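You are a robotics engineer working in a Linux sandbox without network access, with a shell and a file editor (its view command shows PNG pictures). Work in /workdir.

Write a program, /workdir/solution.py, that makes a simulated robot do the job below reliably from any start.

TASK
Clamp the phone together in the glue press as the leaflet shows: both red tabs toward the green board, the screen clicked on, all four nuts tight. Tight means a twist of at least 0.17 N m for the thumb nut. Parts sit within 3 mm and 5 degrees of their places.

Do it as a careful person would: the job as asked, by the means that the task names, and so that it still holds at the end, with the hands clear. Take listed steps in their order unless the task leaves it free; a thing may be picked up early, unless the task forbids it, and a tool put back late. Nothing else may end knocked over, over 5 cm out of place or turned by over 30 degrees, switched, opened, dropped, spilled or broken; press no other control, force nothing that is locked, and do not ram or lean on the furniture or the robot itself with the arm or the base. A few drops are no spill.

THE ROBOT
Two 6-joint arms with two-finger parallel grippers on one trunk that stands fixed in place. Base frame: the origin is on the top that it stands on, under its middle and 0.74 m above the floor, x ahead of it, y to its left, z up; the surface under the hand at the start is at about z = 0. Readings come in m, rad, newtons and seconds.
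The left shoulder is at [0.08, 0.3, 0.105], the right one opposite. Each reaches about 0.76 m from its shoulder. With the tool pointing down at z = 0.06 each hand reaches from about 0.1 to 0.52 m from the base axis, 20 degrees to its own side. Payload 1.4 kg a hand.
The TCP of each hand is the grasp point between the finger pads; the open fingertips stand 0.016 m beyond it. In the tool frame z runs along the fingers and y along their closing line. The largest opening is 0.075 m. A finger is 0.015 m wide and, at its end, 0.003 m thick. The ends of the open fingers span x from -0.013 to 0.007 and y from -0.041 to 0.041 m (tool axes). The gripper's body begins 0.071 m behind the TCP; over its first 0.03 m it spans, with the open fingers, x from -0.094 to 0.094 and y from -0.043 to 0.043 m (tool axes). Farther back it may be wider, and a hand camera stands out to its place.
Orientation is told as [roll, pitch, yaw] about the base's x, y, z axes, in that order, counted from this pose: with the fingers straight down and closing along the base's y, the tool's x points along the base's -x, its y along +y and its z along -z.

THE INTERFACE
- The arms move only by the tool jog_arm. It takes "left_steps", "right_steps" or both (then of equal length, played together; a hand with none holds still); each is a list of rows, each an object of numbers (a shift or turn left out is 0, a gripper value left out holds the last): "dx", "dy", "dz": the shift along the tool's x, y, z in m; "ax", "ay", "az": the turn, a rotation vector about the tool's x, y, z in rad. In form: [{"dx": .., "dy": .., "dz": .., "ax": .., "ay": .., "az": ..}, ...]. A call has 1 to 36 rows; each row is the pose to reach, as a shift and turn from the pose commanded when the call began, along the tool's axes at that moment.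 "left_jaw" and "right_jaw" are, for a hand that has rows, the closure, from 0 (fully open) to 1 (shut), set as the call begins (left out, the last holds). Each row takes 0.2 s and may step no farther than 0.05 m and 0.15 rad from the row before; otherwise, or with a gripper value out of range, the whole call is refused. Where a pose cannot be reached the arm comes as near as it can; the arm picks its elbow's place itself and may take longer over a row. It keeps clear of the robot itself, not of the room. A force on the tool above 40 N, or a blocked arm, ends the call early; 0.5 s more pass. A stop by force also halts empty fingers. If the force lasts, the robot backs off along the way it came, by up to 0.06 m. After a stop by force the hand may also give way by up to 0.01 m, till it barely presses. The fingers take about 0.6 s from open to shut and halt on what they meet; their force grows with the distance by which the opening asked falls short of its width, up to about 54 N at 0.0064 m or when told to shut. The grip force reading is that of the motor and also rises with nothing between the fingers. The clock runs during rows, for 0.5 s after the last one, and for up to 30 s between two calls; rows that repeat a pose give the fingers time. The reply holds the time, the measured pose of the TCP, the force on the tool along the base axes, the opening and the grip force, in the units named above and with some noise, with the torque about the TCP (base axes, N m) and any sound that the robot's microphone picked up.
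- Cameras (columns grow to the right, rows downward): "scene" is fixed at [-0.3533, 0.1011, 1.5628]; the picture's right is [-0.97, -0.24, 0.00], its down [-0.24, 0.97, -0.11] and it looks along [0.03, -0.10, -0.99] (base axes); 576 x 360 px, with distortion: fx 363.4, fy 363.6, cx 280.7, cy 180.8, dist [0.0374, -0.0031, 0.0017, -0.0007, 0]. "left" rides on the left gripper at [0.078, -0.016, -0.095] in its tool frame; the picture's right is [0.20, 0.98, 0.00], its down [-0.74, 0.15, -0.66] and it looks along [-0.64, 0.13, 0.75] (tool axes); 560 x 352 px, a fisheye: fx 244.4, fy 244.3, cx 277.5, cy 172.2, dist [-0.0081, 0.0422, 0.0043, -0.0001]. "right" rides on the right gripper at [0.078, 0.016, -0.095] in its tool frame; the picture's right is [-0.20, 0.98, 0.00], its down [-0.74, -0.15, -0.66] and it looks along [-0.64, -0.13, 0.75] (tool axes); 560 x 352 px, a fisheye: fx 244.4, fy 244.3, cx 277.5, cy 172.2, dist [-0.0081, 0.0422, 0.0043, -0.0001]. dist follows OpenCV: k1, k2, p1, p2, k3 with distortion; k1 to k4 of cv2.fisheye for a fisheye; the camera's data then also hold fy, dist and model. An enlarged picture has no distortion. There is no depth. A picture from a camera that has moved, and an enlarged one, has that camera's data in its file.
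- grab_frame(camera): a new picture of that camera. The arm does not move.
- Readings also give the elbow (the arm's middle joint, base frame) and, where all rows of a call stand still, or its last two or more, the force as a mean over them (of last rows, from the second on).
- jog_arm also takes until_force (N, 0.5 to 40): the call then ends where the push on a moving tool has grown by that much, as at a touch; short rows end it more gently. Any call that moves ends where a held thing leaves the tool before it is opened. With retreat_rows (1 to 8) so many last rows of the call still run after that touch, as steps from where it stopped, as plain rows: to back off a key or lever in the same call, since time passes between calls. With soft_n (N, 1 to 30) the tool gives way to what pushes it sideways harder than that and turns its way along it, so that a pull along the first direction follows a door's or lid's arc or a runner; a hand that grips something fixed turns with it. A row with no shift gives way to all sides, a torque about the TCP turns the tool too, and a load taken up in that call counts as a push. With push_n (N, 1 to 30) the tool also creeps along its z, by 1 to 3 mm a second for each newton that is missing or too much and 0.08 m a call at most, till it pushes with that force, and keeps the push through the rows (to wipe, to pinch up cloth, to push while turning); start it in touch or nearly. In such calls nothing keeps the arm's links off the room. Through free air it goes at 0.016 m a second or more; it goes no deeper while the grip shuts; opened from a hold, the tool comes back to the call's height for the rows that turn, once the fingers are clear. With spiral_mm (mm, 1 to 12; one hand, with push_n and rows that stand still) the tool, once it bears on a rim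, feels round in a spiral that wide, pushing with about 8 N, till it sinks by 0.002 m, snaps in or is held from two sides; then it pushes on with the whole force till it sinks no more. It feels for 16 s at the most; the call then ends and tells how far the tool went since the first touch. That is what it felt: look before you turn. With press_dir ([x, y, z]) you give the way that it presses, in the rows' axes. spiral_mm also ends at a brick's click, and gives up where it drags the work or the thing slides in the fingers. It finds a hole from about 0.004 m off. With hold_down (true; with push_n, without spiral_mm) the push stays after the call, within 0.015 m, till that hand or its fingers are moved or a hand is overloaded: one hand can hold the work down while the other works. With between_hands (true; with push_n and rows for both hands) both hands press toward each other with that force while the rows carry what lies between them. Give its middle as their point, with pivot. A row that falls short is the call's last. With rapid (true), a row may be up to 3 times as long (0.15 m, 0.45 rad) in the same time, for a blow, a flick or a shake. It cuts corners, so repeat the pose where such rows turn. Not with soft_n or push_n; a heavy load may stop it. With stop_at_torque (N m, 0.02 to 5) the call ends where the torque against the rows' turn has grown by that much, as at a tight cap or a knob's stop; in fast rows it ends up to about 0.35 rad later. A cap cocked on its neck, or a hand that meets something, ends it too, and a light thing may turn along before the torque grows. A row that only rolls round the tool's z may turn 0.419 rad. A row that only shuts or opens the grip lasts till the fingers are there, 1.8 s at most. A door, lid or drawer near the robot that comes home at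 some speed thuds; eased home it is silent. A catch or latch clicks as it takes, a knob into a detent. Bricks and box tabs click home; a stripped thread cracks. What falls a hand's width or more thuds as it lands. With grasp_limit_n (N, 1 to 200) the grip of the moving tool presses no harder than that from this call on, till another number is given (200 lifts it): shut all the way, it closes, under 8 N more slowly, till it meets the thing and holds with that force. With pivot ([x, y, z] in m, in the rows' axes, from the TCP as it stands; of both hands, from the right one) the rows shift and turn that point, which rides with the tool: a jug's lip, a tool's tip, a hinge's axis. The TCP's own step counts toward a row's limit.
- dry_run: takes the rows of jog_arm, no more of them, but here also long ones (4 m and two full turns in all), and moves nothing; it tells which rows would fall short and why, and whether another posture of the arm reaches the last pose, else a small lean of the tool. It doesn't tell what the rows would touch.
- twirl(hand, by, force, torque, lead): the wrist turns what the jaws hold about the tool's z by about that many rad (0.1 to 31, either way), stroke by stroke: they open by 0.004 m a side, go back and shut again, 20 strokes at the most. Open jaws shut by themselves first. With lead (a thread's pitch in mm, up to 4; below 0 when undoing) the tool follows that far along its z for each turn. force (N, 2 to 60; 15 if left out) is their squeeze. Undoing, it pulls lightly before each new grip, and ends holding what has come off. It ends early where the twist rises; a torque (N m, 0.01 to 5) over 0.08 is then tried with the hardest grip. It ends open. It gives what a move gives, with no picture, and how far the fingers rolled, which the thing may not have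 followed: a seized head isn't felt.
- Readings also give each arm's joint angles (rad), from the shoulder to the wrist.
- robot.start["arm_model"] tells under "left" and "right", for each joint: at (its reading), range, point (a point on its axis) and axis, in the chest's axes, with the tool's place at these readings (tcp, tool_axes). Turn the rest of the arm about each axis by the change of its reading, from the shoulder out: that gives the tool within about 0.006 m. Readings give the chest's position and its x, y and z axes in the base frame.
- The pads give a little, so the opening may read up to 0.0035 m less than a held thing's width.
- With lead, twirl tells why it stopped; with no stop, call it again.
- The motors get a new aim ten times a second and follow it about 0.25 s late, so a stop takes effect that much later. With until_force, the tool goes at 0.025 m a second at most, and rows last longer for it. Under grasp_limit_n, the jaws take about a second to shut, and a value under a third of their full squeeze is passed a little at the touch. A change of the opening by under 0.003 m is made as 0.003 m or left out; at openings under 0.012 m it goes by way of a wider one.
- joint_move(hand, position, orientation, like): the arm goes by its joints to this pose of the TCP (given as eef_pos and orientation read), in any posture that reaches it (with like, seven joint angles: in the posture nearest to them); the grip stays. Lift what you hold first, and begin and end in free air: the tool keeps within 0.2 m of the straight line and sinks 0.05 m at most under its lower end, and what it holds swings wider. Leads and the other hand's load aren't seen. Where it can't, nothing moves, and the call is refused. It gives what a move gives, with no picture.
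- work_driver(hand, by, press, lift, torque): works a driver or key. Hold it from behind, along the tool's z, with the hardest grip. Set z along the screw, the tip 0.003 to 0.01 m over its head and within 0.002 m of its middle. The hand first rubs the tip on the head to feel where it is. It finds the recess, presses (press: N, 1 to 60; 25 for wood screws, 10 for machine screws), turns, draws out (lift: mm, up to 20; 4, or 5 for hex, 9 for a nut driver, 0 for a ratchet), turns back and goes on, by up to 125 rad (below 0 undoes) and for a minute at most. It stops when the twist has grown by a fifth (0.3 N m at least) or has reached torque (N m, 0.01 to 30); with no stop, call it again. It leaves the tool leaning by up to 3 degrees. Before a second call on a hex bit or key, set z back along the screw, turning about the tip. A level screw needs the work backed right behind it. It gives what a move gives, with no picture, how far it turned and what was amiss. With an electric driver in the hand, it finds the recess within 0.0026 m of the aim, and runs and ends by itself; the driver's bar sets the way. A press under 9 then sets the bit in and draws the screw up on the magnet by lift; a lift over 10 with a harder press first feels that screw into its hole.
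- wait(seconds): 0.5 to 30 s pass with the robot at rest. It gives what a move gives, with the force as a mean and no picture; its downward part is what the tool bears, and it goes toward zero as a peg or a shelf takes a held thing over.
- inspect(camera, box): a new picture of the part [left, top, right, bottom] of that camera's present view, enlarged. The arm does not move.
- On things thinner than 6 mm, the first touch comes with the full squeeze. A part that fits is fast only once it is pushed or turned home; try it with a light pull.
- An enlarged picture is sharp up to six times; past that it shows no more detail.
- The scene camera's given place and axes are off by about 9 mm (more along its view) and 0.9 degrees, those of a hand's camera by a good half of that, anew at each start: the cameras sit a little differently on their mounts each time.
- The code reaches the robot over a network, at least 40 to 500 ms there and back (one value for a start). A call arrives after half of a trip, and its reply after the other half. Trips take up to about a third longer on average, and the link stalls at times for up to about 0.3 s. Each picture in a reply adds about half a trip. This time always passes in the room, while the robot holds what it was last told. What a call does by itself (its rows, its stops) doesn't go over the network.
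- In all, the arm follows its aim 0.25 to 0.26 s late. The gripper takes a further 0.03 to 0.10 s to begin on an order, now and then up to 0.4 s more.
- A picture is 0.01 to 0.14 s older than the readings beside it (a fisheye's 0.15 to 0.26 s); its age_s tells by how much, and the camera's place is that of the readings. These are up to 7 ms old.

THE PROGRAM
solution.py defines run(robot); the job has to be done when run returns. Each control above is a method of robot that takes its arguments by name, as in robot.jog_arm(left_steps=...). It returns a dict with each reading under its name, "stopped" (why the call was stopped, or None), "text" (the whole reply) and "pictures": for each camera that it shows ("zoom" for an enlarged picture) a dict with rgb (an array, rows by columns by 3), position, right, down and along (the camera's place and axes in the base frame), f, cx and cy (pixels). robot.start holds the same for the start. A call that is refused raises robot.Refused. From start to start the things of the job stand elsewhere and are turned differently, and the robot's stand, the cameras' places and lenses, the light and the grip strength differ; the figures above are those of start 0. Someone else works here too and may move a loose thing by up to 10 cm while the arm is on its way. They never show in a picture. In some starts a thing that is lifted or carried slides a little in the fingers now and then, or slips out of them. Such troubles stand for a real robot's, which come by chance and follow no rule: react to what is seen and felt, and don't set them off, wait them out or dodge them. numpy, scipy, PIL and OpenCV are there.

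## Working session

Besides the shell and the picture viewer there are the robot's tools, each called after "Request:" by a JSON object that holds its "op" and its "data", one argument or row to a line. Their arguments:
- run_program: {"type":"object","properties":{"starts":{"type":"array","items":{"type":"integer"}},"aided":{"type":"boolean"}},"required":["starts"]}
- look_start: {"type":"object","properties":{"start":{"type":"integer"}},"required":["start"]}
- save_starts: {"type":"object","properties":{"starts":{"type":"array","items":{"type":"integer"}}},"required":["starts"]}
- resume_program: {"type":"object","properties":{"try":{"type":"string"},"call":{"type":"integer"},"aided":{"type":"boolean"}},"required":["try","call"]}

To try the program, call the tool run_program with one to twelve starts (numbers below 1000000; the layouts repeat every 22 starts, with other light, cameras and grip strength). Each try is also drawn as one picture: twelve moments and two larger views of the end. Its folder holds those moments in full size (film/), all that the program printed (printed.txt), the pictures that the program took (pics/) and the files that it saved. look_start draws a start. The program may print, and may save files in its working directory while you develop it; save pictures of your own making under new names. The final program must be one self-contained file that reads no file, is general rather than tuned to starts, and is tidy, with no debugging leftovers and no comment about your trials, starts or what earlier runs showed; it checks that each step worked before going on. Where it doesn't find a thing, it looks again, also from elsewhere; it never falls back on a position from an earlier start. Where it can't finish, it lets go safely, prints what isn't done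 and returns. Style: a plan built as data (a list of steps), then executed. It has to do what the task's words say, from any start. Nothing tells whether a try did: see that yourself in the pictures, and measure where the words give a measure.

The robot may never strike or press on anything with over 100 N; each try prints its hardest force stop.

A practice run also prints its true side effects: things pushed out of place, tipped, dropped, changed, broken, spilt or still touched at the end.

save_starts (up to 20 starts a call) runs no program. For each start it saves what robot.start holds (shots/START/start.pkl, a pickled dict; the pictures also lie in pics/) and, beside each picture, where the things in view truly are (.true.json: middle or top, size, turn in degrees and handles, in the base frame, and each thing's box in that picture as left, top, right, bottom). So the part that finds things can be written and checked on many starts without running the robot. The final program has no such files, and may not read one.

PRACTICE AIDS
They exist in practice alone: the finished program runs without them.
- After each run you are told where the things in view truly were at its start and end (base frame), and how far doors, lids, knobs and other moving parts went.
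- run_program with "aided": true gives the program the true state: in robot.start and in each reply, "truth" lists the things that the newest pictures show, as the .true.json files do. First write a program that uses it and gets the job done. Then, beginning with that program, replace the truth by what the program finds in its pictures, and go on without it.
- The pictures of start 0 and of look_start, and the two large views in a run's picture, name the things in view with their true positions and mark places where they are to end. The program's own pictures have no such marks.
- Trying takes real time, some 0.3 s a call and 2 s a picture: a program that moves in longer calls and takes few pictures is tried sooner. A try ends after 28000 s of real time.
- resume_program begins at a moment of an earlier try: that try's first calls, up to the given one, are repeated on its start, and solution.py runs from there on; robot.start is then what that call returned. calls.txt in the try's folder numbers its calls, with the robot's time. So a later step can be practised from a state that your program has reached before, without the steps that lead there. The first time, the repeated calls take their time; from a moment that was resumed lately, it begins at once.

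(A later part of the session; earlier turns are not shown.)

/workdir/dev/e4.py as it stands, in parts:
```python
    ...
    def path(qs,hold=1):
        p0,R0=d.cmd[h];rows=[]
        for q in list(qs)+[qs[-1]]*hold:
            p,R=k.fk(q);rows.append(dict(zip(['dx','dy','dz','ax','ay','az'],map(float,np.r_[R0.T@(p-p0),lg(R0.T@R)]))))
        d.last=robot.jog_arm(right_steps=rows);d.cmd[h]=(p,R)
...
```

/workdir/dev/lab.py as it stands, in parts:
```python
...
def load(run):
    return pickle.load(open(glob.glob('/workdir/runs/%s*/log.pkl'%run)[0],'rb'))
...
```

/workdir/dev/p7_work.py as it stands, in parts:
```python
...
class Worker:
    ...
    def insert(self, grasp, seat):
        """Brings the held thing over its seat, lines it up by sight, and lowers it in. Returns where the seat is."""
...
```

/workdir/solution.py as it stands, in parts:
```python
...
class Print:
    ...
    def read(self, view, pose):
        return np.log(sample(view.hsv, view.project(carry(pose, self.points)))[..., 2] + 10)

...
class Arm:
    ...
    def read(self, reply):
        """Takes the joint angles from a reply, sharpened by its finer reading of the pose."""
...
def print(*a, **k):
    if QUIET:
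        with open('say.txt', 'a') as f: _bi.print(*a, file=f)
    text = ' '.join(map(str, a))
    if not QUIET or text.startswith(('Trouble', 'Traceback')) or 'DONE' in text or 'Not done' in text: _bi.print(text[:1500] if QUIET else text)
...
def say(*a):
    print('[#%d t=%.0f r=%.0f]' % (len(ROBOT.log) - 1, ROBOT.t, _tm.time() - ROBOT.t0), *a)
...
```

```bash
cd /workdir; cat > tmp/t40.py <<'E'
import sys,os; os.chdir('/tmp'); 
g={}; exec(open('/workdir/solution.py').read(), g)
import numpy as np
g['QUIET']=True
g['print']('[#1]', 'a', np.zeros(3), 'x'); g['print']('Trouble: x'); g['print']('[#3]', 'DONE', np.ones(2))
print(open('/tmp/say.txt').read())
E
python tmp/t40.py; rm /tmp/say.txt
```

```text
Trouble: x
[#3] DONE [1. 1.]
[#1] a [0. 0. 0.] x
Trouble: x
[#3] DONE [1. 1.]
```

Request:
{"op": "run_program", "data": {
  "starts": [15,19,7,6,9,3,4,13],
  "aided": true
}}

```text
start 15: the program ran to its end; ended at 2020 s after 911 calls; force stops 0; side effects: none; picture: runs/022_start15/film.png
truly, at the start (base frame, m): end stop middle [0.436, 0.129, 0.013], turned -152.0 degrees; end stop middle [0.475, -0.018, 0.013], turned 11.0 degrees; open phone body middle [0.202, 0.377, 0.015], turned -107.0 degrees; slim battery middle [0.278, 0.202, 0.014], turned 17.0 degrees; press pad middle [0.24, -0.135, 0.016], turned -95.0 degrees; pressure plate middle [0.332, -0.143, 0.025], turned -95.0 degrees; clamp bar middle [0.404, -0.149, 0.017], turned -5.0 degrees; clamp bar middle [0.454, -0.154, 0.017], turned -5.0 degrees; replacement screen middle [0.293, 0.349, 0.013], turned -107.0 degrees; thumb nut middle [0.384, 0.057, 0.007], turned 173.0 degrees; thumb nut middle [0.335, -0.008, 0.007], turned -57.0 degrees; thumb nut middle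 [0.407, 0.204, 0.007], turned -168.0 degrees; parts rest middle [0.29, 0.349, 0.006], turned -107.0 degrees; parts rest middle [0.342, -0.144, 0.006], turned -95.0 degrees; leaflet middle [0.614, 0.11, 0.133], turned -90.0 degrees; scrap tray middle [0.37, 0.61, 0.012], turned -90.0 degrees
truly, at the end (base frame, m): end stop middle [0.265, 0.043, 0.025], turned -90.0 degrees; end stop middle [0.265, 0.177, 0.025], turned 90.0 degrees; open phone body middle [0.265, 0.111, 0.023], turned -90.0 degrees; press pad middle [0.266, 0.109, 0.032], turned -90.0 degrees; pressure plate middle [0.266, 0.109, 0.049], turned 90.0 degrees; clamp bar middle [0.266, 0.145, 0.047], turned 90.0 degrees; clamp bar middle [0.265, 0.074, 0.047], turned -90.0 degrees; replacement screen middle [0.265, 0.111, 0.027], turned -90.0 degrees; thumb nut middle [0.218, 0.146, 0.059], turned -35.0 degrees; thumb nut middle [0.312, 0.146, 0.059], turned 178.0 degrees; thumb nut middle [0.218, 0.074, 0.059], turned 34.0 degrees; thumb nut middle [0.312, 0.074, 0.059], turned 150.0 degrees; parts rest middle [0.24, 0.62, 0.006], turned -90.0 degrees; parts rest middle [0.29, 0.349, 0.006], turned -107.0 degrees; handset back cover middle [0.255, 0.81, 0.038], turned -90.0 degrees; parts rest middle [0.342, -0.144, 0.006], turned -95.0 degrees
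Trouble: the fingers did not get down beside the phone body.
Trouble: the fingers did not get down beside the pad.
[#911 t=2020 r=2862] DONE cpu 266

start 19: the program ran to its end; ended at 1036 s after 377 calls; force stops 0; side effects: none; picture: runs/022_start19/film.png
truly, at the start (base frame, m): end stop middle [0.368, 0.24, 0.013], turned -165.0 degrees; end stop middle [0.331, 0.078, 0.013], turned -95.0 degrees; open phone body middle [0.111, 0.483, 0.015], turned -104.0 degrees; slim battery middle [0.259, 0.33, 0.002], turned 179.0 degrees; press pad middle [0.233, -0.037, 0.016], turned -87.0 degrees; pressure plate middle [0.144, 0.134, 0.019], turned 48.0 degrees; clamp bar middle [0.398, -0.03, 0.017], turned 3.0 degrees; clamp bar middle [0.448, -0.028, 0.017], turned 3.0 degrees; replacement screen middle [0.204, 0.46, 0.013], turned -104.0 degrees; thumb nut middle [0.475, 0.122, 0.007], turned 127.0 degrees; thumb nut middle [0.476, 0.372, 0.007], turned 36.0 degrees; thumb nut middle [0.367, 0.521, 0.007], turned 92.0 degrees; thumb nut middle [0.519, -0.035, 0.007], turned -120.0 degrees; leaflet middle [0.614, 0.21, 0.133], turned -90.0 degrees; parts rest middle [0.201, 0.46, 0.006], turned -104.0 degrees; parts rest middle [0.336, -0.033, 0.006], turned -87.0 degrees
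truly, at the end (base frame, m): end stop middle [0.265, 0.143, 0.025], turned -91.0 degrees; end stop middle [0.265, 0.277, 0.025], turned 91.0 degrees; press pad middle [0.265, 0.211, 0.033], turned -90.0 degrees; pressure plate middle [0.265, 0.209, 0.05], turned 91.0 degrees; clamp bar middle [0.265, 0.175, 0.048], turned 90.0 degrees; clamp bar middle [0.264, 0.247, 0.048], turned 90.0 degrees; thumb nut middle [0.475, 0.122, 0.007], turned 127.0 degrees; thumb nut middle [0.476, 0.372, 0.007], turned 36.0 degrees; thumb nut middle [0.312, 0.174, 0.06], turned -74.0 degrees; parts rest middle [0.201, 0.46, 0.006], turned -104.0 degrees; cracked lcd middle [0.24, 0.72, 0.015], turned -90.0 degrees; parts rest middle [0.24, 0.72, 0.006], turned -90.0 degrees; scrap tray middle [0.37, 0.71, 0.012], turned -90.0 degrees
Trouble: there is no way to take the thumb nut.
Trouble: there is no way to take the thumb nut.
Trouble: there is no way to take the thumb nut.
Trouble: there is no way to take the thumb nut.
Trouble: there is no way to take the thumb nut.
Trouble: there is no way to take the thumb nut.
[#377 t=1036 r=2537] Not done: screw nut 2 on; screw nut 3 on cpu 1355

start 7: the program ran to its end; ended at 1614 s after 628 calls; force stops 0; side effects: none; picture: runs/022_start7/film.png
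truly, at the start (base frame, m): end stop middle [0.35, 0.034, 0.013], turned 114.0 degrees; end stop middle [0.417, 0.002, 0.013], turned -45.0 degrees; open phone body middle [0.433, 0.438, 0.015], turned -126.0 degrees; slim battery middle [0.504, 0.1, 0.002], turned -84.0 degrees; press pad middle [0.161, 0.045, 0.016], turned -135.0 degrees; pressure plate middle [0.232, 0.215, 0.013], turned -130.0 degrees; clamp bar middle [0.277, -0.072, 0.017], turned -45.0 degrees; clamp bar middle [0.313, -0.107, 0.017], turned -45.0 degrees; replacement screen middle [0.511, 0.382, 0.013], turned -126.0 degrees; thumb nut middle [0.514, 0.186, 0.007], turned -4.0 degrees; thumb nut middle [0.422, 0.113, 0.007], turned 141.0 degrees; thumb nut middle [0.384, -0.23, 0.007], turned -161.0 degrees; thumb nut middle [0.121, -0.064, 0.007], turned 23.0 degrees; parts rest middle [0.509, 0.384, 0.006], turned -126.0 degrees; parts rest middle [0.233, -0.028, 0.006], turned -135.0 degrees; leaflet middle [0.573, -0.064, 0.133], turned -135.0 degrees
truly, at the end (base frame, m): end stop middle [0.383, 0.221, 0.025], turned 45.0 degrees; end stop middle [0.288, 0.126, 0.025], turned -135.0 degrees; open phone body middle [0.335, 0.173, 0.023], turned -135.0 degrees; press pad middle [0.334, 0.173, 0.033], turned -135.0 degrees; pressure plate middle [0.334, 0.173, 0.05], turned 45.0 degrees; clamp bar middle [0.311, 0.147, 0.048], turned -135.0 degrees; clamp bar middle [0.361, 0.199, 0.048], turned -135.0 degrees; replacement screen middle [0.335, 0.173, 0.028], turned -135.0 degrees; thumb nut middle [0.277, 0.181, 0.061], turned -26.0 degrees; thumb nut middle [0.328, 0.232, 0.06], turned 68.0 degrees; thumb nut middle [0.384, -0.23, 0.007], turned -161.0 degrees; thumb nut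 middle [0.344, 0.115, 0.06], turned 28.0 degrees; parts rest middle [0.233, -0.028, 0.006], turned -135.0 degrees; parts rest middle [0.509, 0.384, 0.006], turned -126.0 degrees; leaflet middle [0.579, -0.061, 0.133], turned -134.0 degrees
Trouble: the right camera does not show its fingers.
Trouble: the right camera does not show its fingers.
Trouble: the battery does not sit in the fingers as it should.
Trouble: the battery does not sit in its place.
Trouble: the fingers have missed the thumb nut.
Trouble: the thumb nut is not where it was.
Trouble: the fingers have missed the thumb nut.
Trouble: the fingers have missed the thumb nut.
Trouble: the thumb nut is not where it was.
Trouble: the thumb nut is not where it was.
[#628 t=1613 r=1808] Not done: screw nut 4 on; bring nut 1 to bear on its bar cpu 218

start 6: the program ran to its end; ended at 772 s after 341 calls; force stops 0; side effects: none; picture: runs/022_start6/film.png
truly, at the start (base frame, m): end stop middle [0.394, 0.181, 0.013], turned -99.0 degrees; end stop middle [0.365, 0.095, 0.013], turned 12.0 degrees; open phone body middle [0.263, 0.284, 0.015], turned -81.0 degrees; slim battery middle [0.37, 0.39, 0.01], turned 72.0 degrees; press pad middle [0.233, -0.173, 0.016], turned -83.0 degrees; pressure plate middle [0.325, -0.161, 0.025], turned -83.0 degrees; clamp bar middle [0.396, -0.152, 0.017], turned 7.0 degrees; clamp bar middle [0.446, -0.145, 0.017], turned 7.0 degrees; replacement screen middle [0.358, 0.298, 0.013], turned -81.0 degrees; thumb nut middle [0.466, 0.017, 0.007], turned 178.0 degrees; thumb nut middle [0.444, 0.068, 0.007], turned -167.0 degrees; parts rest middle [0.355, 0.298, 0.006], turned -81.0 degrees; parts rest middle [0.335, -0.16, 0.006], turned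 -83.0 degrees; scrap tray middle [0.37, 0.56, 0.012], turned -90.0 degrees; leaflet middle [0.614, 0.06, 0.133], turned -90.0 degrees; cracked lcd middle [0.24, 0.57, 0.015], turned -90.0 degrees
truly, at the end (base frame, m): end stop middle [0.265, -0.007, 0.025], turned -91.0 degrees; end stop middle [0.266, 0.127, 0.025], turned 91.0 degrees; open phone body middle [0.266, 0.059, 0.023], turned -90.0 degrees; slim battery middle [0.139, 0.039, 0.002], turned -177.0 degrees; press pad middle [0.233, -0.173, 0.016], turned -83.0 degrees; pressure plate middle [0.325, -0.161, 0.025], turned -83.0 degrees; clamp bar middle [0.396, -0.152, 0.017], turned 7.0 degrees; clamp bar middle [0.446, -0.145, 0.017], turned 7.0 degrees; thumb nut middle [0.185, 0.16, 0.007], turned -24.0 degrees; thumb nut middle [0.073, -0.11, 0.007], turned 176.0 degrees; cracked lcd middle [0.24, 0.57, 0.015], turned -90.0 degrees; parts rest middle [0.24, 0.57, 0.006], turned -90.0 degrees; scrap tray middle [0.37, 0.56, 0.012], turned -90.0 degrees; parts rest middle [0.355, 0.298, 0.006], turned -81.0 degrees; handset back cover middle [0.255, 0.76, 0.038], turned -90.0 degrees; handset chassis middle [0.255, 0.76, 0.028], turned -90.0 degrees
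Trouble: the battery does not sit in its place.
Trouble: the battery does not sit in its place.
Trouble: the fingers have missed the battery.
Trouble: the battery does not go into its place.
Trouble: the battery does not sit in the fingers as it should.
Trouble: the battery does not sit in the fingers as it should.
[#341 t=772 r=1075] Not done: lay the battery in, its tab toward the board; lay the screen on, its tab toward the board cpu 143

start 9: the program ran to its end; ended at 1759 s after 819 calls; force stops 0; side effects: none; picture: runs/022_start9/film.png
truly, at the start (base frame, m): end stop middle [0.435, 0.069, 0.013], turned 9.0 degrees; end stop middle [0.468, -0.045, 0.013], turned 27.0 degrees; open phone body middle [0.236, 0.23, 0.015], turned -74.0 degrees; slim battery middle [0.334, 0.217, 0.016], turned 133.0 degrees; press pad middle [0.261, -0.277, 0.016], turned -67.0 degrees; pressure plate middle [0.347, -0.241, 0.025], turned -67.0 degrees; clamp bar middle [0.413, -0.213, 0.017], turned 23.0 degrees; clamp bar middle [0.459, -0.194, 0.017], turned 23.0 degrees; replacement screen middle [0.328, 0.257, 0.013], turned -74.0 degrees; thumb nut middle [0.435, 0.141, 0.007], turned -50.0 degrees; thumb nut middle [0.382, 0.002, 0.007], turned -89.0 degrees; thumb nut middle [0.341, 0.086, 0.007], turned 178.0 degrees; parts rest middle [0.356, -0.237, 0.006], turned -67.0 degrees; parts rest middle [0.325, 0.256, 0.006], turned -74.0 degrees; scrap tray middle [0.37, 0.51, 0.012], turned -90.0 degrees; cracked lcd middle [0.24, 0.52, 0.015], turned -90.0 degrees
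truly, at the end (base frame, m): end stop middle [0.265, -0.057, 0.025], turned -90.0 degrees; end stop middle [0.265, 0.077, 0.025], turned 90.0 degrees; open phone body middle [0.266, 0.011, 0.023], turned -90.0 degrees; press pad middle [0.265, 0.009, 0.032], turned -90.0 degrees; pressure plate middle [0.266, 0.009, 0.049], turned -90.0 degrees; clamp bar middle [0.265, -0.026, 0.047], turned -90.0 degrees; clamp bar middle [0.266, 0.046, 0.047], turned -90.0 degrees; replacement screen middle [0.266, 0.011, 0.027], turned -90.0 degrees; thumb nut middle [0.218, 0.046, 0.059], turned 51.0 degrees; thumb nut middle [0.312, 0.046, 0.059], turned -176.0 degrees; thumb nut middle [0.312, -0.026, 0.059], turned -34.0 degrees; thumb nut middle [0.218, -0.026, 0.059], turned 124.0 degrees; cracked lcd middle [0.24, 0.52, 0.015], turned -90.0 degrees; parts rest middle [0.24, 0.52, 0.006], turned -90.0 degrees; cover thumb screw middle [0.255, 0.657, 0.044], turned -90.0 degrees; scrap tray middle [0.37, 0.51, 0.012], turned -90.0 degrees
Trouble: the thumb nut is not in the fingers.
Trouble: the fingers did not get down beside a nut.
[#819 t=1759 r=2188] DONE cpu 173

start 3: the program ran to its end; ended at 1883 s after 842 calls; force stops 0; side effects: none; picture: runs/022_start3/film.png
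truly, at the start (base frame, m): end stop middle [0.391, 0.469, 0.013], turned -110.0 degrees; end stop middle [0.435, 0.106, 0.013], turned 173.0 degrees; open phone body middle [0.183, 0.324, 0.015], turned -97.0 degrees; slim battery middle [0.346, 0.192, 0.01], turned -163.0 degrees; press pad middle [0.139, -0.092, 0.016], turned -114.0 degrees; pressure plate middle [0.197, -0.216, 0.019], turned 78.0 degrees; clamp bar middle [0.29, -0.158, 0.017], turned -24.0 degrees; clamp bar middle [0.336, -0.178, 0.017], turned -24.0 degrees; replacement screen middle [0.278, 0.313, 0.013], turned -97.0 degrees; thumb nut middle [0.181, 0.035, 0.007], turned -155.0 degrees; thumb nut middle [0.464, 0.22, 0.007], turned -168.0 degrees; thumb nut middle [0.127, 0.124, 0.007], turned -157.0 degrees; thumb nut middle [0.411, -0.234, 0.007], turned -173.0 degrees; parts rest middle [0.275, 0.313, 0.006], turned -97.0 degrees; leaflet middle [0.608, 0.129, 0.133], turned -91.0 degrees; parts rest middle [0.233, -0.134, 0.006], turned -114.0 degrees
truly, at the end (base frame, m): end stop middle [0.265, 0.177, 0.025], turned 90.0 degrees; end stop middle [0.265, 0.043, 0.025], turned -90.0 degrees; open phone body middle [0.265, 0.111, 0.023], turned -90.0 degrees; press pad middle [0.265, 0.111, 0.032], turned -90.0 degrees; pressure plate middle [0.265, 0.11, 0.049], turned -90.0 degrees; clamp bar middle [0.266, 0.146, 0.047], turned 90.0 degrees; clamp bar middle [0.266, 0.074, 0.047], turned -90.0 degrees; replacement screen middle [0.265, 0.111, 0.027], turned -91.0 degrees; thumb nut middle [0.218, 0.146, 0.059], turned -93.0 degrees; thumb nut middle [0.312, 0.146, 0.059], turned -101.0 degrees; thumb nut middle [0.312, 0.074, 0.059], turned 178.0 degrees; thumb nut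 middle [0.218, 0.074, 0.059], turned -101.0 degrees; cracked lcd middle [0.24, 0.62, 0.015], turned -90.0 degrees; parts rest middle [0.24, 0.62, 0.006], turned -90.0 degrees; parts rest middle [0.275, 0.313, 0.006], turned -97.0 degrees; scrap tray middle [0.37, 0.61, 0.012], turned -90.0 degrees
Trouble: the press does not show where it should.
[#842 t=1883 r=2432] DONE cpu 206

start 4: the program ran to its end; ended at 2294 s after 1033 calls; force stops 0; side effects: none; picture: runs/022_start4/film.png
truly, at the start (base frame, m): end stop middle [0.413, 0.084, 0.013], turned -92.0 degrees; end stop middle [0.406, 0.004, 0.013], turned -53.0 degrees; open phone body middle [0.246, 0.317, 0.015], turned -87.0 degrees; slim battery middle [0.403, 0.192, 0.002], turned -23.0 degrees; press pad middle [0.193, -0.12, 0.016], turned -103.0 degrees; pressure plate middle [0.284, -0.141, 0.025], turned -103.0 degrees; clamp bar middle [0.354, -0.157, 0.017], turned -13.0 degrees; clamp bar middle [0.403, -0.168, 0.017], turned -13.0 degrees; replacement screen middle [0.341, 0.322, 0.013], turned -87.0 degrees; thumb nut middle [0.261, 0.222, 0.007], turned -17.0 degrees; thumb nut middle [0.474, 0.181, 0.007], turned -29.0 degrees; thumb nut middle [0.148, 0.114, 0.007], turned 19.0 degrees; thumb nut middle [0.097, 0.126, 0.007], turned -135.0 degrees; parts rest middle [0.338, 0.322, 0.006], turned -87.0 degrees; parts rest middle [0.293, -0.143, 0.006], turned -103.0 degrees; leaflet middle [0.608, 0.12, 0.133], turned -92.0 degrees
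truly, at the end (base frame, m): end stop middle [0.265, 0.044, 0.025], turned -90.0 degrees; end stop middle [0.265, 0.177, 0.025], turned 90.0 degrees; open phone body middle [0.265, 0.111, 0.023], turned -90.0 degrees; press pad middle [0.265, 0.111, 0.033], turned -90.0 degrees; pressure plate middle [0.265, 0.11, 0.049], turned -91.0 degrees; clamp bar middle [0.264, 0.145, 0.047], turned -90.0 degrees; clamp bar middle [0.265, 0.073, 0.047], turned -90.0 degrees; replacement screen middle [0.265, 0.111, 0.028], turned -91.0 degrees; thumb nut middle [0.218, 0.074, 0.059], turned 180.0 degrees; thumb nut middle [0.312, 0.146, 0.06], turned 67.0 degrees; thumb nut middle [0.312, 0.074, 0.059], turned 25.0 degrees; thumb nut middle [0.218, 0.146, 0.059], turned 173.0 degrees; cracked lcd middle [0.24, 0.62, 0.015], turned -90.0 degrees; parts rest middle [0.24, 0.62, 0.006], turned -90.0 degrees; parts rest middle [0.338, 0.322, 0.006], turned -87.0 degrees; scrap tray middle [0.37, 0.61, 0.012], turned -90.0 degrees
Trouble: the phone body is not in the fingers.
Trouble: the battery is not in the fingers.
Trouble: the battery does not sit in its place.
Trouble: the fingers did not get down beside a nut.
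Trouble: the fingers did not get down beside a nut.
Trouble: the fingers did not get down beside a nut.
Trouble: the fingers did not get down beside a nut.
Trouble: the fingers did not get down beside a nut.
Trouble: the fingers did not get down beside a nut.
[#1033 t=2294 r=3059] Not done: tighten the nuts crosswise; look the work over cpu 214

start 13: the program ran to its end; ended at 1879 s after 930 calls; force stops 0; side effects: none; picture: runs/022_start13/film.png
truly, at the start (base frame, m): end stop middle [0.37, 0.109, 0.013], turned -45.0 degrees; end stop middle [0.396, -0.029, 0.013], turned 91.0 degrees; open phone body middle [0.239, 0.339, 0.015], turned -104.0 degrees; slim battery middle [0.414, 0.336, 0.011], turned -44.0 degrees; press pad middle [0.195, -0.208, 0.016], turned -93.0 degrees; pressure plate middle [0.184, 0.002, 0.021], turned 102.0 degrees; clamp bar middle [0.36, -0.216, 0.017], turned -3.0 degrees; clamp bar middle [0.41, -0.218, 0.017], turned -3.0 degrees; replacement screen middle [0.332, 0.317, 0.013], turned -104.0 degrees; thumb nut middle [0.133, 0.144, 0.007], turned 13.0 degrees; thumb nut middle [0.243, -0.1, 0.007], turned 0.0 degrees; thumb nut middle [0.42, 0.216, 0.007], turned -131.0 degrees; thumb nut middle [0.448, 0.097, 0.007], turned 170.0 degrees; parts rest middle [0.329, 0.318, 0.006], turned -104.0 degrees; parts rest middle [0.298, -0.213, 0.006], turned -93.0 degrees; scrap tray middle [0.37, 0.56, 0.012], turned -90.0 degrees
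truly, at the end (base frame, m): end stop middle [0.265, -0.007, 0.025], turned -90.0 degrees; end stop middle [0.265, 0.127, 0.025], turned 90.0 degrees; open phone body middle [0.265, 0.061, 0.023], turned -90.0 degrees; press pad middle [0.265, 0.058, 0.032], turned -90.0 degrees; pressure plate middle [0.263, 0.062, 0.049], turned 90.0 degrees; clamp bar middle [0.265, 0.096, 0.047], turned -90.0 degrees; clamp bar middle [0.266, 0.023, 0.047], turned -90.0 degrees; replacement screen middle [0.265, 0.061, 0.027], turned -90.0 degrees; thumb nut middle [0.312, 0.024, 0.059], turned -41.0 degrees; thumb nut middle [0.218, 0.024, 0.059], turned -133.0 degrees; thumb nut middle [0.218, 0.096, 0.059], turned 15.0 degrees; thumb nut middle [0.312, 0.096, 0.059], turned -65.0 degrees; cracked lcd middle [0.24, 0.57, 0.015], turned -90.0 degrees; parts rest middle [0.24, 0.57, 0.006], turned -90.0 degrees; scrap tray middle [0.37, 0.56, 0.012], turned -90.0 degrees; parts rest middle [0.329, 0.318, 0.006], turned -104.0 degrees
Trouble: the battery does not sit in its place.
Trouble: the thumb nut is not in the fingers.
Trouble: the clamp bar does not show in its place.
[#930 t=1879 r=2550] DONE cpu 178
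```

```bash
cd /workdir; grep -n "" runs/022_start4/say.txt | grep -v "press 0\.\|stroke" | tail -120 | cut -c1-260
```

```text
337:[#607 t=1606 r=2018]   nut 0.98 106 [-0.17 -0.24 -0.13  0.03 -0.02 -0.  ] z 53.0
339:[#612 t=1621 r=2035] ===== bring nut 2 to bear on its bar cpu 175
341:[#616 t=1630 r=2045]   nut 0.96 104 [-0.26 -0.23  0.    0.03 -0.02 -0.  ] z 53.1
343:[#621 t=1645 r=2067] ===== bring nut 3 to bear on its bar cpu 176
345:[#625 t=1654 r=2077]   nut 1.0 108 [-0.32 -0.12  0.39  0.02 -0.01 -0.  ] z 53.2
346:#628 jog_arm heard: pop | stopped in row 28 (left hand): the torque grew by the amount asked pop
347:[#628 t=1666 r=2103]   STOP [-0.5, 1.7, -0.2] [-0.02, 0.02, -0.21] 0.023
349:[#631 t=1671 r=2112] ===== bring nut 4 to bear on its bar cpu 177
351:[#636 t=1685 r=2131]   nut 0.95 103 [-0.11 -0.18  0.05  0.02 -0.02 -0.  ] z 53.3
354:[#646 t=1713 r=2185] ===== tighten the nuts crosswise cpu 179
356:[#650 t=1717 r=2194]   nut 1.0 108 [-0.32  0.18  0.16  0.01 -0.02 -0.  ] z 52.7
357:#657 jog_arm heard: snap snap
358:#658 jog_arm heard: pop pop
359:[#666 t=1740 r=2259]   wind 1.23 [0.08 0.12 0.13 0.04 0.22 0.25 0.23 0.25 0.14 0.29 0.25 0.29 0.3  0.33] drag 0.05 0.0224 55.1
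361:[#672 t=1749 r=2273]   nut 0.95 103 [-0.22 -0.22  0.52  0.02 -0.02 -0.  ] z 53.1
362:#682 jog_arm heard: snap snap
363:#683 jog_arm heard: pop pop
364:#688 jog_arm heard: snap snap
365:[#688 t=1772 r=2326]   wind 1.43 [ 0.    0.03 -0.02  0.    0.    0.01 -0.05  0.06  0.16  0.18  0.2   0.2   0.24  0.26] drag 0.05 0.0224 54.9
366:#689 jog_arm heard: pop pop
368:[#694 t=1781 r=2338]   nut 0.98 106 [-0.3   0.06 -0.19  0.01 -0.05 -0.  ] z 52.4
369:[#699 t=1790 r=2353]   wind 0.13 [0.35 0.52] drag 0.05 0.0224 54.7
371:[#705 t=1798 r=2367]   nut 0.96 104 [-0.15 -0.15 -0.03  0.01 -0.01  0.  ] z 52.5
372:[#724 t=1824 r=2436]   wind 1.36 [0.08 0.08 0.08 0.17 0.17 0.2  0.23 0.25 0.23 0.26 0.26 0.29 0.16 0.23 0.14 0.3  0.32] drag 0.05 0.022 54.8
374:[#730 t=1834 r=2446]   nut 0.99 107 [-0.25  0.22 -0.2  -0.   -0.02  0.  ] z 52.5
375:#738 jog_arm heard: snap snap
376:[#741 t=1850 r=2478]   wind 0.65 [0.17 0.18 0.14 0.2  0.22 0.25 0.29 0.3  0.34] drag 0.05 0.0222 55.0
378:[#747 t=1858 r=2489]   nut 0.98 106 [-0.35 -0.11 -0.33  0.   -0.04 -0.  ] z 52.7
379:[#753 t=1868 r=2504]   wind 0.33 [0.21 0.12 0.3  0.41] drag 0.05 0.0222 55.0
380:#754 jog_arm left hand out of reach, approached as far as the arm can: row 1 (row 1: the arm can't take that pose from this posture; short by 0.0 m and 0.052 rad) 
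382:[#759 t=1876 r=2516]   nut 0.91 98 [-0.25 -0.1  -0.19  0.02 -0.05 -0.  ] z 52.3
383:[#764 t=1885 r=2529]   wind 0.13 [0.33 0.49] drag 0.05 0.022 54.7
385:[#770 t=1893 r=2543]   nut 0.94 101 [-0.23 -0.11 -0.03  0.   -0.02  0.  ] z 52.5
386:[#775 t=1902 r=2557]   wind 0.13 [0.35 0.32] drag 0.05 0.0228 54.9
388:[#781 t=1910 r=2570]   nut 0.95 103 [-0.17  0.08 -0.26 -0.   -0.03  0.  ] z 52.2
389:Trouble: the fingers did not get down beside a nut.
390:[#783 t=1916 r=2575] TROUBLE
391:[#788 t=1922 r=2582] things GONE []
393:[#791 t=1924 r=2589]   nut 0.98 106 [-0.22  0.16  0.2  -0.   -0.02  0.  ] z 52.4
394:[#796 t=1934 r=2603]   wind 0.20 [0.16 0.29 0.36] drag 0.05 0.0222 55.3
396:[#802 t=1942 r=2614]   nut 0.89 96 [-0.19  0.07 -0.1  -0.01 -0.02  0.  ] z 52.6
397:[#809 t=1954 r=2631]   wind 0.39 [0.28 0.21 0.13 0.3  0.39] drag 0.05 0.0222 55.1
398:#810 jog_arm left hand out of reach, approached as far as the arm can: row 1 (row 1: the arm can't take that pose from this posture; short by 0.0 m and 0.052 rad) 
400:[#815 t=1961 r=2641]   nut 0.93 100 [-0.3  -0.08  0.13  0.02 -0.05 -0.  ] z 52.4
401:[#821 t=1972 r=2651]   wind 0.13 [0.23 0.5 ] drag 0.05 0.022 55.2
402:[#827 t=1980 r=2660]   press 1.0 273 [-0.35 -0.33 -0.46  0.07 -0.05 -0.13] f 526
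403:[#827 t=1980 r=2660]   nut 0.94 99 [-0.25 -0.1   0.01  0.01 -0.02  0.  ] z 52.5
404:#828 jog_arm stopped in row 6 (left hand): the force on the tool changed by as much as was asked 
405:[#828 t=1984 r=2663]   STOP [-0.8, 0.6, 0.1] [0.06, 0.03, 0.04] 0.0382
406:#830 jog_arm stopped in row 4 (left hand): the force on the tool changed by as much as was asked 
407:[#830 t=1986 r=2666]   STOP [0.0, 1.2, 3.9] [-0.09, -0.13, -0.01] 0.0382
408:Trouble: the fingers did not get down beside a nut.
409:[#831 t=1987 r=2668] TROUBLE
410:[#836 t=1993 r=2675] things GONE []
412:[#839 t=1996 r=2681]   nut 0.92 99 [-0.28  0.22 -0.01 -0.   -0.01  0.  ] z 52.4
413:[#844 t=2005 r=2697]   wind 0.26 [0.16 0.13 0.38] drag 0.05 0.0222 54.8
415:[#850 t=2013 r=2709]   nut 0.95 103 [-0.37  0.01 -0.03 -0.02 -0.05  0.  ] z 52.6
416:[#853 t=2020 r=2718]   wind 0.07 [0.43] drag 0.05 0.0226 55.1
418:[#859 t=2027 r=2731]   nut 0.95 103 [-0.25 -0.02 -0.1   0.   -0.04 -0.  ] z 52.3
419:[#863 t=2035 r=2744]   wind 0.13 [0.34 0.5 ] drag 0.05 0.0222 55.1
420:[#869 t=2043 r=2754]   press 1.0 272 [-0.62 -0.24 -0.35 -0.03 -0.02 -0.13] f 514
421:[#869 t=2043 r=2755]   nut 0.95 103 [-0.19 -0.18  0.02  0.   -0.02  0.  ] z 52.5
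422:[#877 t=2056 r=2779]   wind 0.39 [0.27 0.29 0.19 0.11 0.44] drag 0.05 0.0222 55.0
424:[#883 t=2064 r=2789]   nut 0.95 103 [-0.29  0.2   0.06  0.01 -0.02 -0.  ] z 52.5
425:[#890 t=2076 r=2803]   wind 0.33 [0.23 0.14 0.34 0.4 ] drag 0.05 0.0222 55.0
427:[#896 t=2084 r=2813]   nut 0.92 99 [-0.21  0.03  0.14 -0.   -0.03  0.  ] z 52.8
428:[#899 t=2090 r=2818]   wind 0.07 [0.39] drag 0.05 0.0226 55.1
430:[#905 t=2098 r=2827]   nut 0.93 100 [-0.25 -0.14 -0.01  0.   -0.05 -0.  ] z 52.3
431:[#909 t=2106 r=2837]   wind 0.13 [0.29 0.46] drag 0.05 0.0222 54.8
432:#910 jog_arm left hand out of reach, approached as far as the arm can: row 1 (row 1: the arm can't take that pose from this posture; short by 0.0 m and 0.07 rad) 
433:[#915 t=2114 r=2847]   press 1.0 283 [-0.5   0.09 -0.41  0.06 -0.03 -0.23] f 515
434:[#915 t=2114 r=2847]   nut 0.97 96 [-0.14 -0.07 -0.16  0.01 -0.01  0.  ] z 52.4
435:#916 jog_arm stopped in row 6 (left hand): the force on the tool changed by as much as was asked 
436:[#916 t=2118 r=2850]   STOP [-0.2, 0.7, 5.0] [-0.12, -0.13, -0.01] 0.0384
437:#918 jog_arm stopped in row 5 (left hand): the force on the tool changed by as much as was asked 
438:[#918 t=2121 r=2855]   STOP [2.7, -0.1, 5.3] [-0.02, -0.07, -0.05] 0.0384
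439:Trouble: the fingers did not get down beside a nut.
440:[#919 t=2122 r=2858] TROUBLE
441:[#924 t=2127 r=2865] things GONE []
443:[#927 t=2130 r=2872]   nut 0.96 104 [-0.2   0.07 -0.03  0.01 -0.02 -0.  ] z 52.5
444:[#934 t=2142 r=2890]   wind 0.39 [0.29 0.24 0.16 0.12 0.42] drag 0.05 0.022 54.7
446:[#940 t=2150 r=2900]   nut 0.93 100 [-0.32 -0.01 -0.03 -0.01 -0.03  0.  ] z 52.7
447:[#944 t=2158 r=2909]   wind 0.13 [0.35 0.28] drag 0.05 0.0228 54.7
448:#945 jog_arm left hand out of reach, approached as far as the arm can: row 1 (row 1: the arm can't take that pose from this posture; short by 0.0 m and 0.052 rad) 
450:[#950 t=2165 r=2920]   nut 0.94 102 [-0.2  -0.09 -0.05 -0.   -0.05 -0.  ] z 52.2
451:[#957 t=2178 r=2934]   wind 0.20 [0.19 0.35 0.51] drag 0.05 0.0222 54.6
452:[#963 t=2186 r=2943]   press 1.0 278 [-0.35  0.03 -0.24  0.08 -0.03 -0.15] f 519
453:[#963 t=2186 r=2943]   nut 0.95 99 [-0.25 -0.07  0.07  0.   -0.02  0.  ] z 52.4
454:#964 jog_arm stopped in row 5 (left hand): the force on the tool changed by as much as was asked 
455:[#964 t=2189 r=2945]   STOP [-2.8, 2.1, -0.6] [-0.02, -0.02, -0.04] 0.0382
456:#966 jog_arm stopped in row 3 (left hand): the force on the tool changed by as much as was asked 
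457:[#966 t=2192 r=2948]   STOP [2.0, 1.4, 5.3] [-0.05, -0.07, -0.04] 0.0382
458:Trouble: the fingers did not get down beside a nut.
459:[#967 t=2193 r=2950] TROUBLE
460:[#972 t=2199 r=2957] things GONE []
462:[#975 t=2202 r=2962]   nut 0.98 106 [-0.21  0.11 -0.09 -0.   -0.02  0.  ] z 52.4
463:[#979 t=2210 r=2970]   wind 0.13 [0.32 0.32] drag 0.05 0.0226 55.3
465:[#985 t=2218 r=2978]   nut 0.94 102 [-0.29  0.07 -0.15 -0.01 -0.03  0.  ] z 52.6
466:[#988 t=2224 r=2984]   wind 0.07 [0.4] drag 0.05 0.0226 55.0
468:[#994 t=2232 r=2992]   nut 0.92 99 [-0.15 -0.08  0.01 -0.01 -0.04 -0.  ] z 52.2
469:[#998 t=2239 r=3001]   wind 0.13 [0.32 0.46] drag 0.05 0.0222 54.9
470:#999 jog_arm left hand out of reach, approached as far as the arm can: row 1 (row 1: the arm can't take that pose from this posture; short by 0.0 m and 0.052 rad) 
471:[#1004 t=2247 r=3010]   press 1.0 282 [-0.7  -0.13 -0.35 -0.   -0.01 -0.2 ] f 509
472:[#1004 t=2247 r=3011]   nut 0.97 94 [-0.13 -0.16 -0.07 -0.   -0.02  0.  ] z 52.4
473:#1005 jog_arm stopped in row 7 (left hand): the force on the tool changed by as much as was asked 
474:[#1005 t=2251 r=3013]   STOP [0.2, 2.4, 5.5] [-0.14, -0.08, 0.01] 0.0382
475:#1007 jog_arm stopped in row 5 (left hand): the force on the tool changed by as much as was asked 
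476:[#1007 t=2254 r=3018]   STOP [2.3, 0.2, 5.6] [-0.03, -0.06, -0.03] 0.0384
477:Trouble: the fingers did not get down beside a nut.
478:[#1008 t=2255 r=3019] TROUBLE
479:[#1013 t=2260 r=3026] things GONE []
481:[#1016 t=2263 r=3030]   nut 0.97 105 [-0.15  0.15 -0.02 -0.   -0.01  0.  ] z 52.3
482:[#1019 t=2269 r=3036]   wind 0.07 [0.38] drag 0.05 0.0226 55.3
483:#1020 jog_arm left hand out of reach, approached as far as the arm can: row 1 (row 1: the arm can't take that pose from this posture; short by 0.0 m and 0.052 rad) 
485:[#1025 t=2277 r=3046]   nut 0.97 105 [-0.21 -0.03 -0.11  0.   -0.02  0.  ] z 52.5
486:Trouble: the fingers did not get down beside a nut.
487:[#1027 t=2283 r=3050] TROUBLE
488:[#1032 t=2289 r=3056] things GONE []
489:[#1033 t=2294 r=3059] Not done: tighten the nuts crosswise; look the work over cpu 214
490:[#1033 t=2294 r=3059] end
```

```bash
cd /workdir; cat tmp/t26.py; python tmp/t26.py 022_start4 779 783 | cut -c1-250; python tmp/t26.py 022_start4 910 919 | cut -c1-250; grep -c pop runs/022_start*/say.txt; grep -h "pop\|snap" runs/022_start{15,9,3,13}/say.txt | cut -c1-100
```

```text
import sys; sys.path.insert(0,'/workdir/dev'); from lab import *; import lab
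log=load(sys.argv[1])
for n in range(int(sys.argv[2]),int(sys.argv[3])+1):
    name,kw,r,_=log[n]
    if isinstance(r,str): print(n,name,'REFUSED',r); continue
    h=sys.argv[4] if len(sys.argv)>4 else 'left'
    rows=kw.get(h+'_steps'); 
    print(n,name,{k:v for k,v in kw.items() if not k.endswith('_steps') and k not in('like','orientation','position')},len(rows) if rows else '',mm([rows[-1].get(k,0) for k in ROW_KEYS]).round() if rows else '',r.get('t'),r.get(h+'_eef_pos'),r.get(h+'_orientation'),r.get(h+'_gripper_width'),r.get(h+'_contact_force'),r.get('stopped'))
779 jog_arm {'left_jaw': 0.4933333333333333} 6 [ 16. -77.  14.   0.   0.   9.] 1909.9 [0.3158, 0.0762, 0.0933] [0.0, 0.017, 0.122] 0.0376 [0.1, -0.9, 0.5] None
780 grab_frame {'camera': 'left'}   None None None None None None
781 inspect {'camera': 'left', 'box': [211, 57, 427, 73]}   None None None None None None
782 jog_arm {'until_force': 14.0} 8 [ 1. -1. 20.  0.  0.  1.] 1914.3 [0.3169, 0.0775, 0.0707] [-0.003, 0.017, 0.126] 0.0376 [0.8, -0.2, 1.3] None
783 jog_arm {'until_force': 14.0} 4 [-1. -1. -3.  0. -0.  0.] 1916.0 [0.3169, 0.0775, 0.0714] [-0.005, 0.016, 0.124] 0.0376 [1.0, -1.5, -0.9] None
910 jog_arm {'left_jaw': 0.4933333333333333} 2 [0. 0. 0. 0. 0. 0.] 2107.5 [0.2167, 0.0737, 0.0721] [-0.009, 0.01, -0.22] 0.0384 [0.5, -0.4, 0.0] None
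911 jog_arm {} 6 [  1.   0. -21.  -0.  -0.  -4.] 2109.5 [0.2167, 0.0738, 0.0923] [-0.005, 0.014, -0.167] 0.0384 [-0.1, -0.1, -1.5] None
912 jog_arm {} 4 [  0.  -0. -11.  -0.   0.  -3.] 2111.4 [0.2157, 0.0736, 0.1034] [0.0, 0.017, -0.113] 0.0384 [0.3, 0.8, -2.1] None
913 jog_arm {'left_jaw': 0.4933333333333333} 8 [-85.  86.  14.   1.  -0. -24.] 2113.8 [0.3088, 0.1525, 0.0908] [0.002, 0.014, 0.323] 0.0384 [0.1, -0.5, 1.6] None
914 grab_frame {'camera': 'left'}   None None None None None None
915 inspect {'camera': 'left', 'box': [179, 59, 406, 75]}   None None None None None None
916 jog_arm {'until_force': 14.0} 8 [ 2. -1. 20.  0.  0.  1.] 2117.7 [0.3026, 0.1559, 0.0821] [0.007, 0.025, 0.331] 0.0384 [-0.2, 0.7, 5.0] stopped in row 6 (left hand): the force on the tool changed by as much as was asked; the commanded pose now li
917 joint_move {'hand': 'left'}   2118.7 [0.3026, 0.1562, 0.0824] [0.007, 0.024, 0.334] 0.0384 [0.3, 1.1, 2.8] None
918 jog_arm {'until_force': 14.0} 7 [ -7. -16.  11.   2.  -1.   5.] 2120.6 [0.3036, 0.1559, 0.0826] [0.019, 0.03, 0.272] 0.0384 [2.7, -0.1, 5.3] stopped in row 5 (left hand): the force on the tool changed by as much as was asked; the commanded pose n
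919 joint_move {'hand': 'left'}   2121.6 [0.3035, 0.1562, 0.0829] [0.021, 0.03, 0.272] 0.0384 [1.5, -0.5, 2.5] None
runs/022_start13/say.txt:1
runs/022_start15/say.txt:0
runs/022_start19/say.txt:0
runs/022_start3/say.txt:0
runs/022_start4/say.txt:4
runs/022_start6/say.txt:0
runs/022_start7/say.txt:0
runs/022_start9/say.txt:1
#209 jog_arm heard: snap snap
#187 jog_arm heard: snap snap
#623 jog_arm heard: pop pop
#624 jog_arm heard: snap snap
#201 jog_arm heard: snap snap
#193 jog_arm heard: snap snap
#586 jog_arm heard: pop | stopped in row 14 (left hand): the torque grew by the amount asked pop
#587 joint_move heard: snap snap
```

```bash
cd /workdir; python - <<'E'
import sys; sys.path.insert(0,'/workdir/dev'); from lab import *
log=load('022_start4')
for n in (909,910,916): print(n, [l for l in log[n][2]['text'].split('\n') if not l.startswith(('left_','right_','chest','left j','right j'))], log[n][2]['stopped'], log[n][2]['left_orientation'],log[n][2]['left_ft_torque'])
E
grep -h "out of reach" runs/022*/say.txt | cut -c1-220 | sed 's/^#[0-9]* //' | sort | uniq -c
```

```text
909 ['t: 2105.8'] None [-0.009, 0.01, -0.22] [0.05, -0.06, 0.51]
910 ['t: 2107.5', "left hand out of reach, approached as far as the arm can: row 1 (row 1: the arm can't take that pose from this posture; short by 0.0 m and 0.07 rad)"] None [-0.009, 0.01, -0.22] [-0.02, 0.0, -0.01]
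916 ['t: 2117.7', "stopped in row 6 (left hand): the force on the tool changed by as much as was asked; the commanded pose now lies on the row's line, as far along as the tool got"] stopped in row 6 (left hand): the force on the tool changed by as much as was asked; the commanded pose now lies on the row's line, as far along as the tool got [0.007, 0.025, 0.331] [-0.12, -0.13, -0.01]
      5 jog_arm left hand out of reach, approached as far as the arm can: row 1 (row 1: the arm can't take that pose from this posture; short by 0.0 m and 0.052 rad) 
      1 jog_arm left hand out of reach, approached as far as the arm can: row 1 (row 1: the arm can't take that pose from this posture; short by 0.0 m and 0.07 rad) 
```

```bash
cd /workdir; for s in 9 13; do echo == $s; sed -n '/bring nut 1/,$p' runs/022_start$s/say.txt | grep -v "press [01]\." | sed 's/^\[#[0-9]* t=[0-9]* r=[0-9]*\]//; s/nut \([01].[0-9]*\) [0-9]* \[.*\] z/z/; s/ \[ *-\?[0-9.]* .*\] \[.*\] \[.*\] \[.*\]$//; s/drag.*//' | tr '\n' ';' | tr -s ' ' | cut -c1-2600; echo; done
```

```text
== 9
 ===== bring nut 1 to bear on its bar cpu 147; z 53.3;Trouble: the fingers did not get down beside a nut.; TROUBLE; things GONE []; z 53.3; stroke 3.49, 1.0 left 0.0224; stroke 1.00, 0.0 left 0.0231; ===== bring nut 2 to bear on its bar cpu 150; z 52.6; ===== bring nut 3 to bear on its bar cpu 150; z 52.1; ===== bring nut 4 to bear on its bar cpu 151; z 53.0; stroke 2.95, 0.0 left 0.0224; ===== tighten the nuts crosswise cpu 152; z 53.5;#623 jog_arm heard: pop pop; wind 0.58 [-0. 0.01 0.04 0.02 0.46] ;#624 jog_arm heard: snap snap; z 52.8; wind 1.62 [ 0.01 0.01 0.01 -0.02 0.04 -0. 0.01 -0.02 0.04 -0. -0.02 -0. 0.02] ; z 52.9; wind 1.56 [0.08 0.06 0.1 0.18 0.16 0.16 0.18 0.18 0.14 0.22 0.2 0.18 0.2 0.2 0.24 0.22 0.23 0.26 0.22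 0.24] ; z 52.8; wind 1.36 [ 0.02 0.04 -0. -0.02 -0. 0.04 0.03 0.04 0.08 0.1 0.12] ; z 53.4; wind 0.65 [0.2 0.2 0.23 0.24 0.24 0.24 0.24 0.29 0.32 0.32] ; z 52.5; wind 1.49 [0.02 0.06 0.06 0.1 0.14 0.2 0.15 0.2 0.22 0.22 0.26 0.24 0.23 0.28 0.24 0.34 0.32] ; z 52.8; wind 0.20 [0.28 0.3 0.38] ; z 52.8; wind 1.10 [0.06 0.1 0.1 0.14 0.15 0.18 0.2 0.2 0.18 0.26 0.3 0.32] ; z 53.5; wind 0.07 [0.42] ; z 52.3; wind 0.39 [0.2 0.15 0.3 0.28 0.4 ] ; z 52.8; wind 0.13 [0.36 0.48] ; z 52.6; wind 0.13 [0.3 0.32] ; ===== look the work over cpu 167; seat end stop 0.92 98 [ 0.08 -0.03 0.22 0.26 -0.25 -0.22]; seat end stop 1.0 90 [-0.14 -0.21 0.18 -0.3 0.12 0.33]; seat pressure plate 0.99 214 [ 1.01 -1.19 0.06 0.28 -0.31 -0.24]; seat clamp bar 1.0 80 [ 0.7 0.03 -1.69 -0.05 -0.04 -0.43]; seat clamp bar 0.99 95 [ 2.62 1.78 -3.29 -0.53 -0.26 -0.38]; seat clamp bar 1.0 112 [ 0.65 0.87 -1.07 -1.63 0.2 0.19]; DONE cpu 173; end;

== 13
 ===== bring nut 1 to bear on its bar cpu 140; z 53.0; stroke 3.07, 0.0 left 0.0227; ===== bring nut 2 to bear on its bar cpu 141; z 52.7; stroke 0.83, 0.0 left 0.023; ===== bring nut 3 to bear on its bar cpu 142; z 53.1;#586 jog_arm heard: pop | stopped in row 14 (left hand): the torque grew by the amount asked pop; STOP [2.2, -0.9, 2.3] [0.01, 0.02, -0.09] 0.0227;#587 joint_move heard: snap snap; stroke 1.49, 2.2 left 0.0227; ===== bring nut 4 to bear on its bar cpu 143; z 53.0; stroke 3.13, 0.0 left 0.0224; ===== tighten the nuts crosswise cpu 144; z 52.4; wind 1.56 [0.07 0.06 0.09 0.13 0.13 0.15 0.16 0.15 0.19 0.22 0.26 0.23 0.25 0.27 0.27 0.27 0.26] ; z 52.8; wind 1.56 [0.08 0.19 0.1 0.19 0.18 0.26 0.25 0.26 0.31 0.23 0.31 0.21 0.24 0.25 0.18 0.18 0.21 0.24 0.27 0.21 0.25 0.26] ; z 52.6; wind 0.71 [0.09 0.18 0.18 0.18 0.27 0.23 0.3 0.27 0.3 0.32] ; z 52.7; wind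 1.62 [0.04 0.09 0.05 0.05 0.07 0.09 0.07 0.06 0.07 0.04 0.06 0.07 0.12] ; z 52.3; wind 0.46 [0.33 0.28 0.23 0.12 0.16 0.38] ; z 52.6; wind 0.13 [0.32 0.4 ] ; z 52.4; wind 0.26 [0.08 0.3 0.35] ; z 52.4; wind 1.56 [0.02 0.07 0.1 0.13 0.17 0.18 0.19 0.21 0.24 0.21 0.27 0.23 0.22 0.25 0.21 0.25 0.26 0.28 0.27 0.32] ; z 52.3; wind 0.39 [0.22 0.18 0.2 0.27 0.31 0.31] ; z 52.9; wind 0.26 [0.22 0.29 0.31 0.34] ; z 52.6; wind 0.39 [0.17 0.01 0.26 0.29 0.35] ; z 52.1; wind 0.78 [0.23 0.26 0.25 0.24 0.23 0.22 0.27 0.26 0.31 0.29 0.29 0.34] ; z 52.1; wind 1.04 [0.08 0.1 0.12 0.16 0.17 0.17 0.24 0.25 0.3 0.24 0.29 0.3 0.34] ; z 52.5; wind 0.52 [0.1 0.3 0.3 0.27 0.28 0.3 0.35] ; z 52.4; wind 0.84 [0.13 0.15 0.25 0.28 0.26 0.15 0.07 0.31 0.36] ; z 52.2; wind 0.13 [0.26 0.42] ; z 52.0; wind 0.13 [0.34 0.42] ; z 52.6; wind 0.13 [0.31 0.4 ] ; z 52.5; wind 0.39 [0.19 0.14 0.14 0.38] ; ===== look the work over cpu 166; seat end stop 1.0 73 [-0.44 0.07 0.1 0.24 0.11 -0.26]; seat end stop 0.99 163 [-0.9 0.54 0.43 -0.27 -0.02 0.04]; seat pressure plate 0.98 198 [-2.57 2.87 0.15 -0.07 0.11 0.22]; seat clamp bar 0.96 98 [ 3.07 -2.63 -3.47 0.28 0.12 -0.13]; seat clamp bar 1.0 76 [ 0.21 -0.05 -0.76 0.05 -0.06 -0.42]; seat pressure plate 0.9 202 [-1.78 1.93 -1.35 -0.15 -0.4 0.2 ]; seat clamp bar 0.96 136 [ -1.93 -1.04 0.74 -10.37 -0.75 0.17];Trouble: the clamp bar does not show in its place.; TROUBLE; things GONE []; seat end stop 1.0 83 [-0.46 -0.3 -0.04 -0.2 0.11 -0.25]; seat end stop 0.97 91 [-0.78 0.26 1.02 -0.04 -0.15 0.02]; seat pressure plate 0.91 202 [-1.78 1.92 -1.35 -0.13 -0.43 0.21]; seat clamp bar 0.97 136 [ -1.9 -1.17 0.45 -10.09 -0.85 0.2 ]; seat clamp bar 0.98 62 [-2.02 -0.22 0.06 0.08 -0.1 -0.44]; seat c
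```

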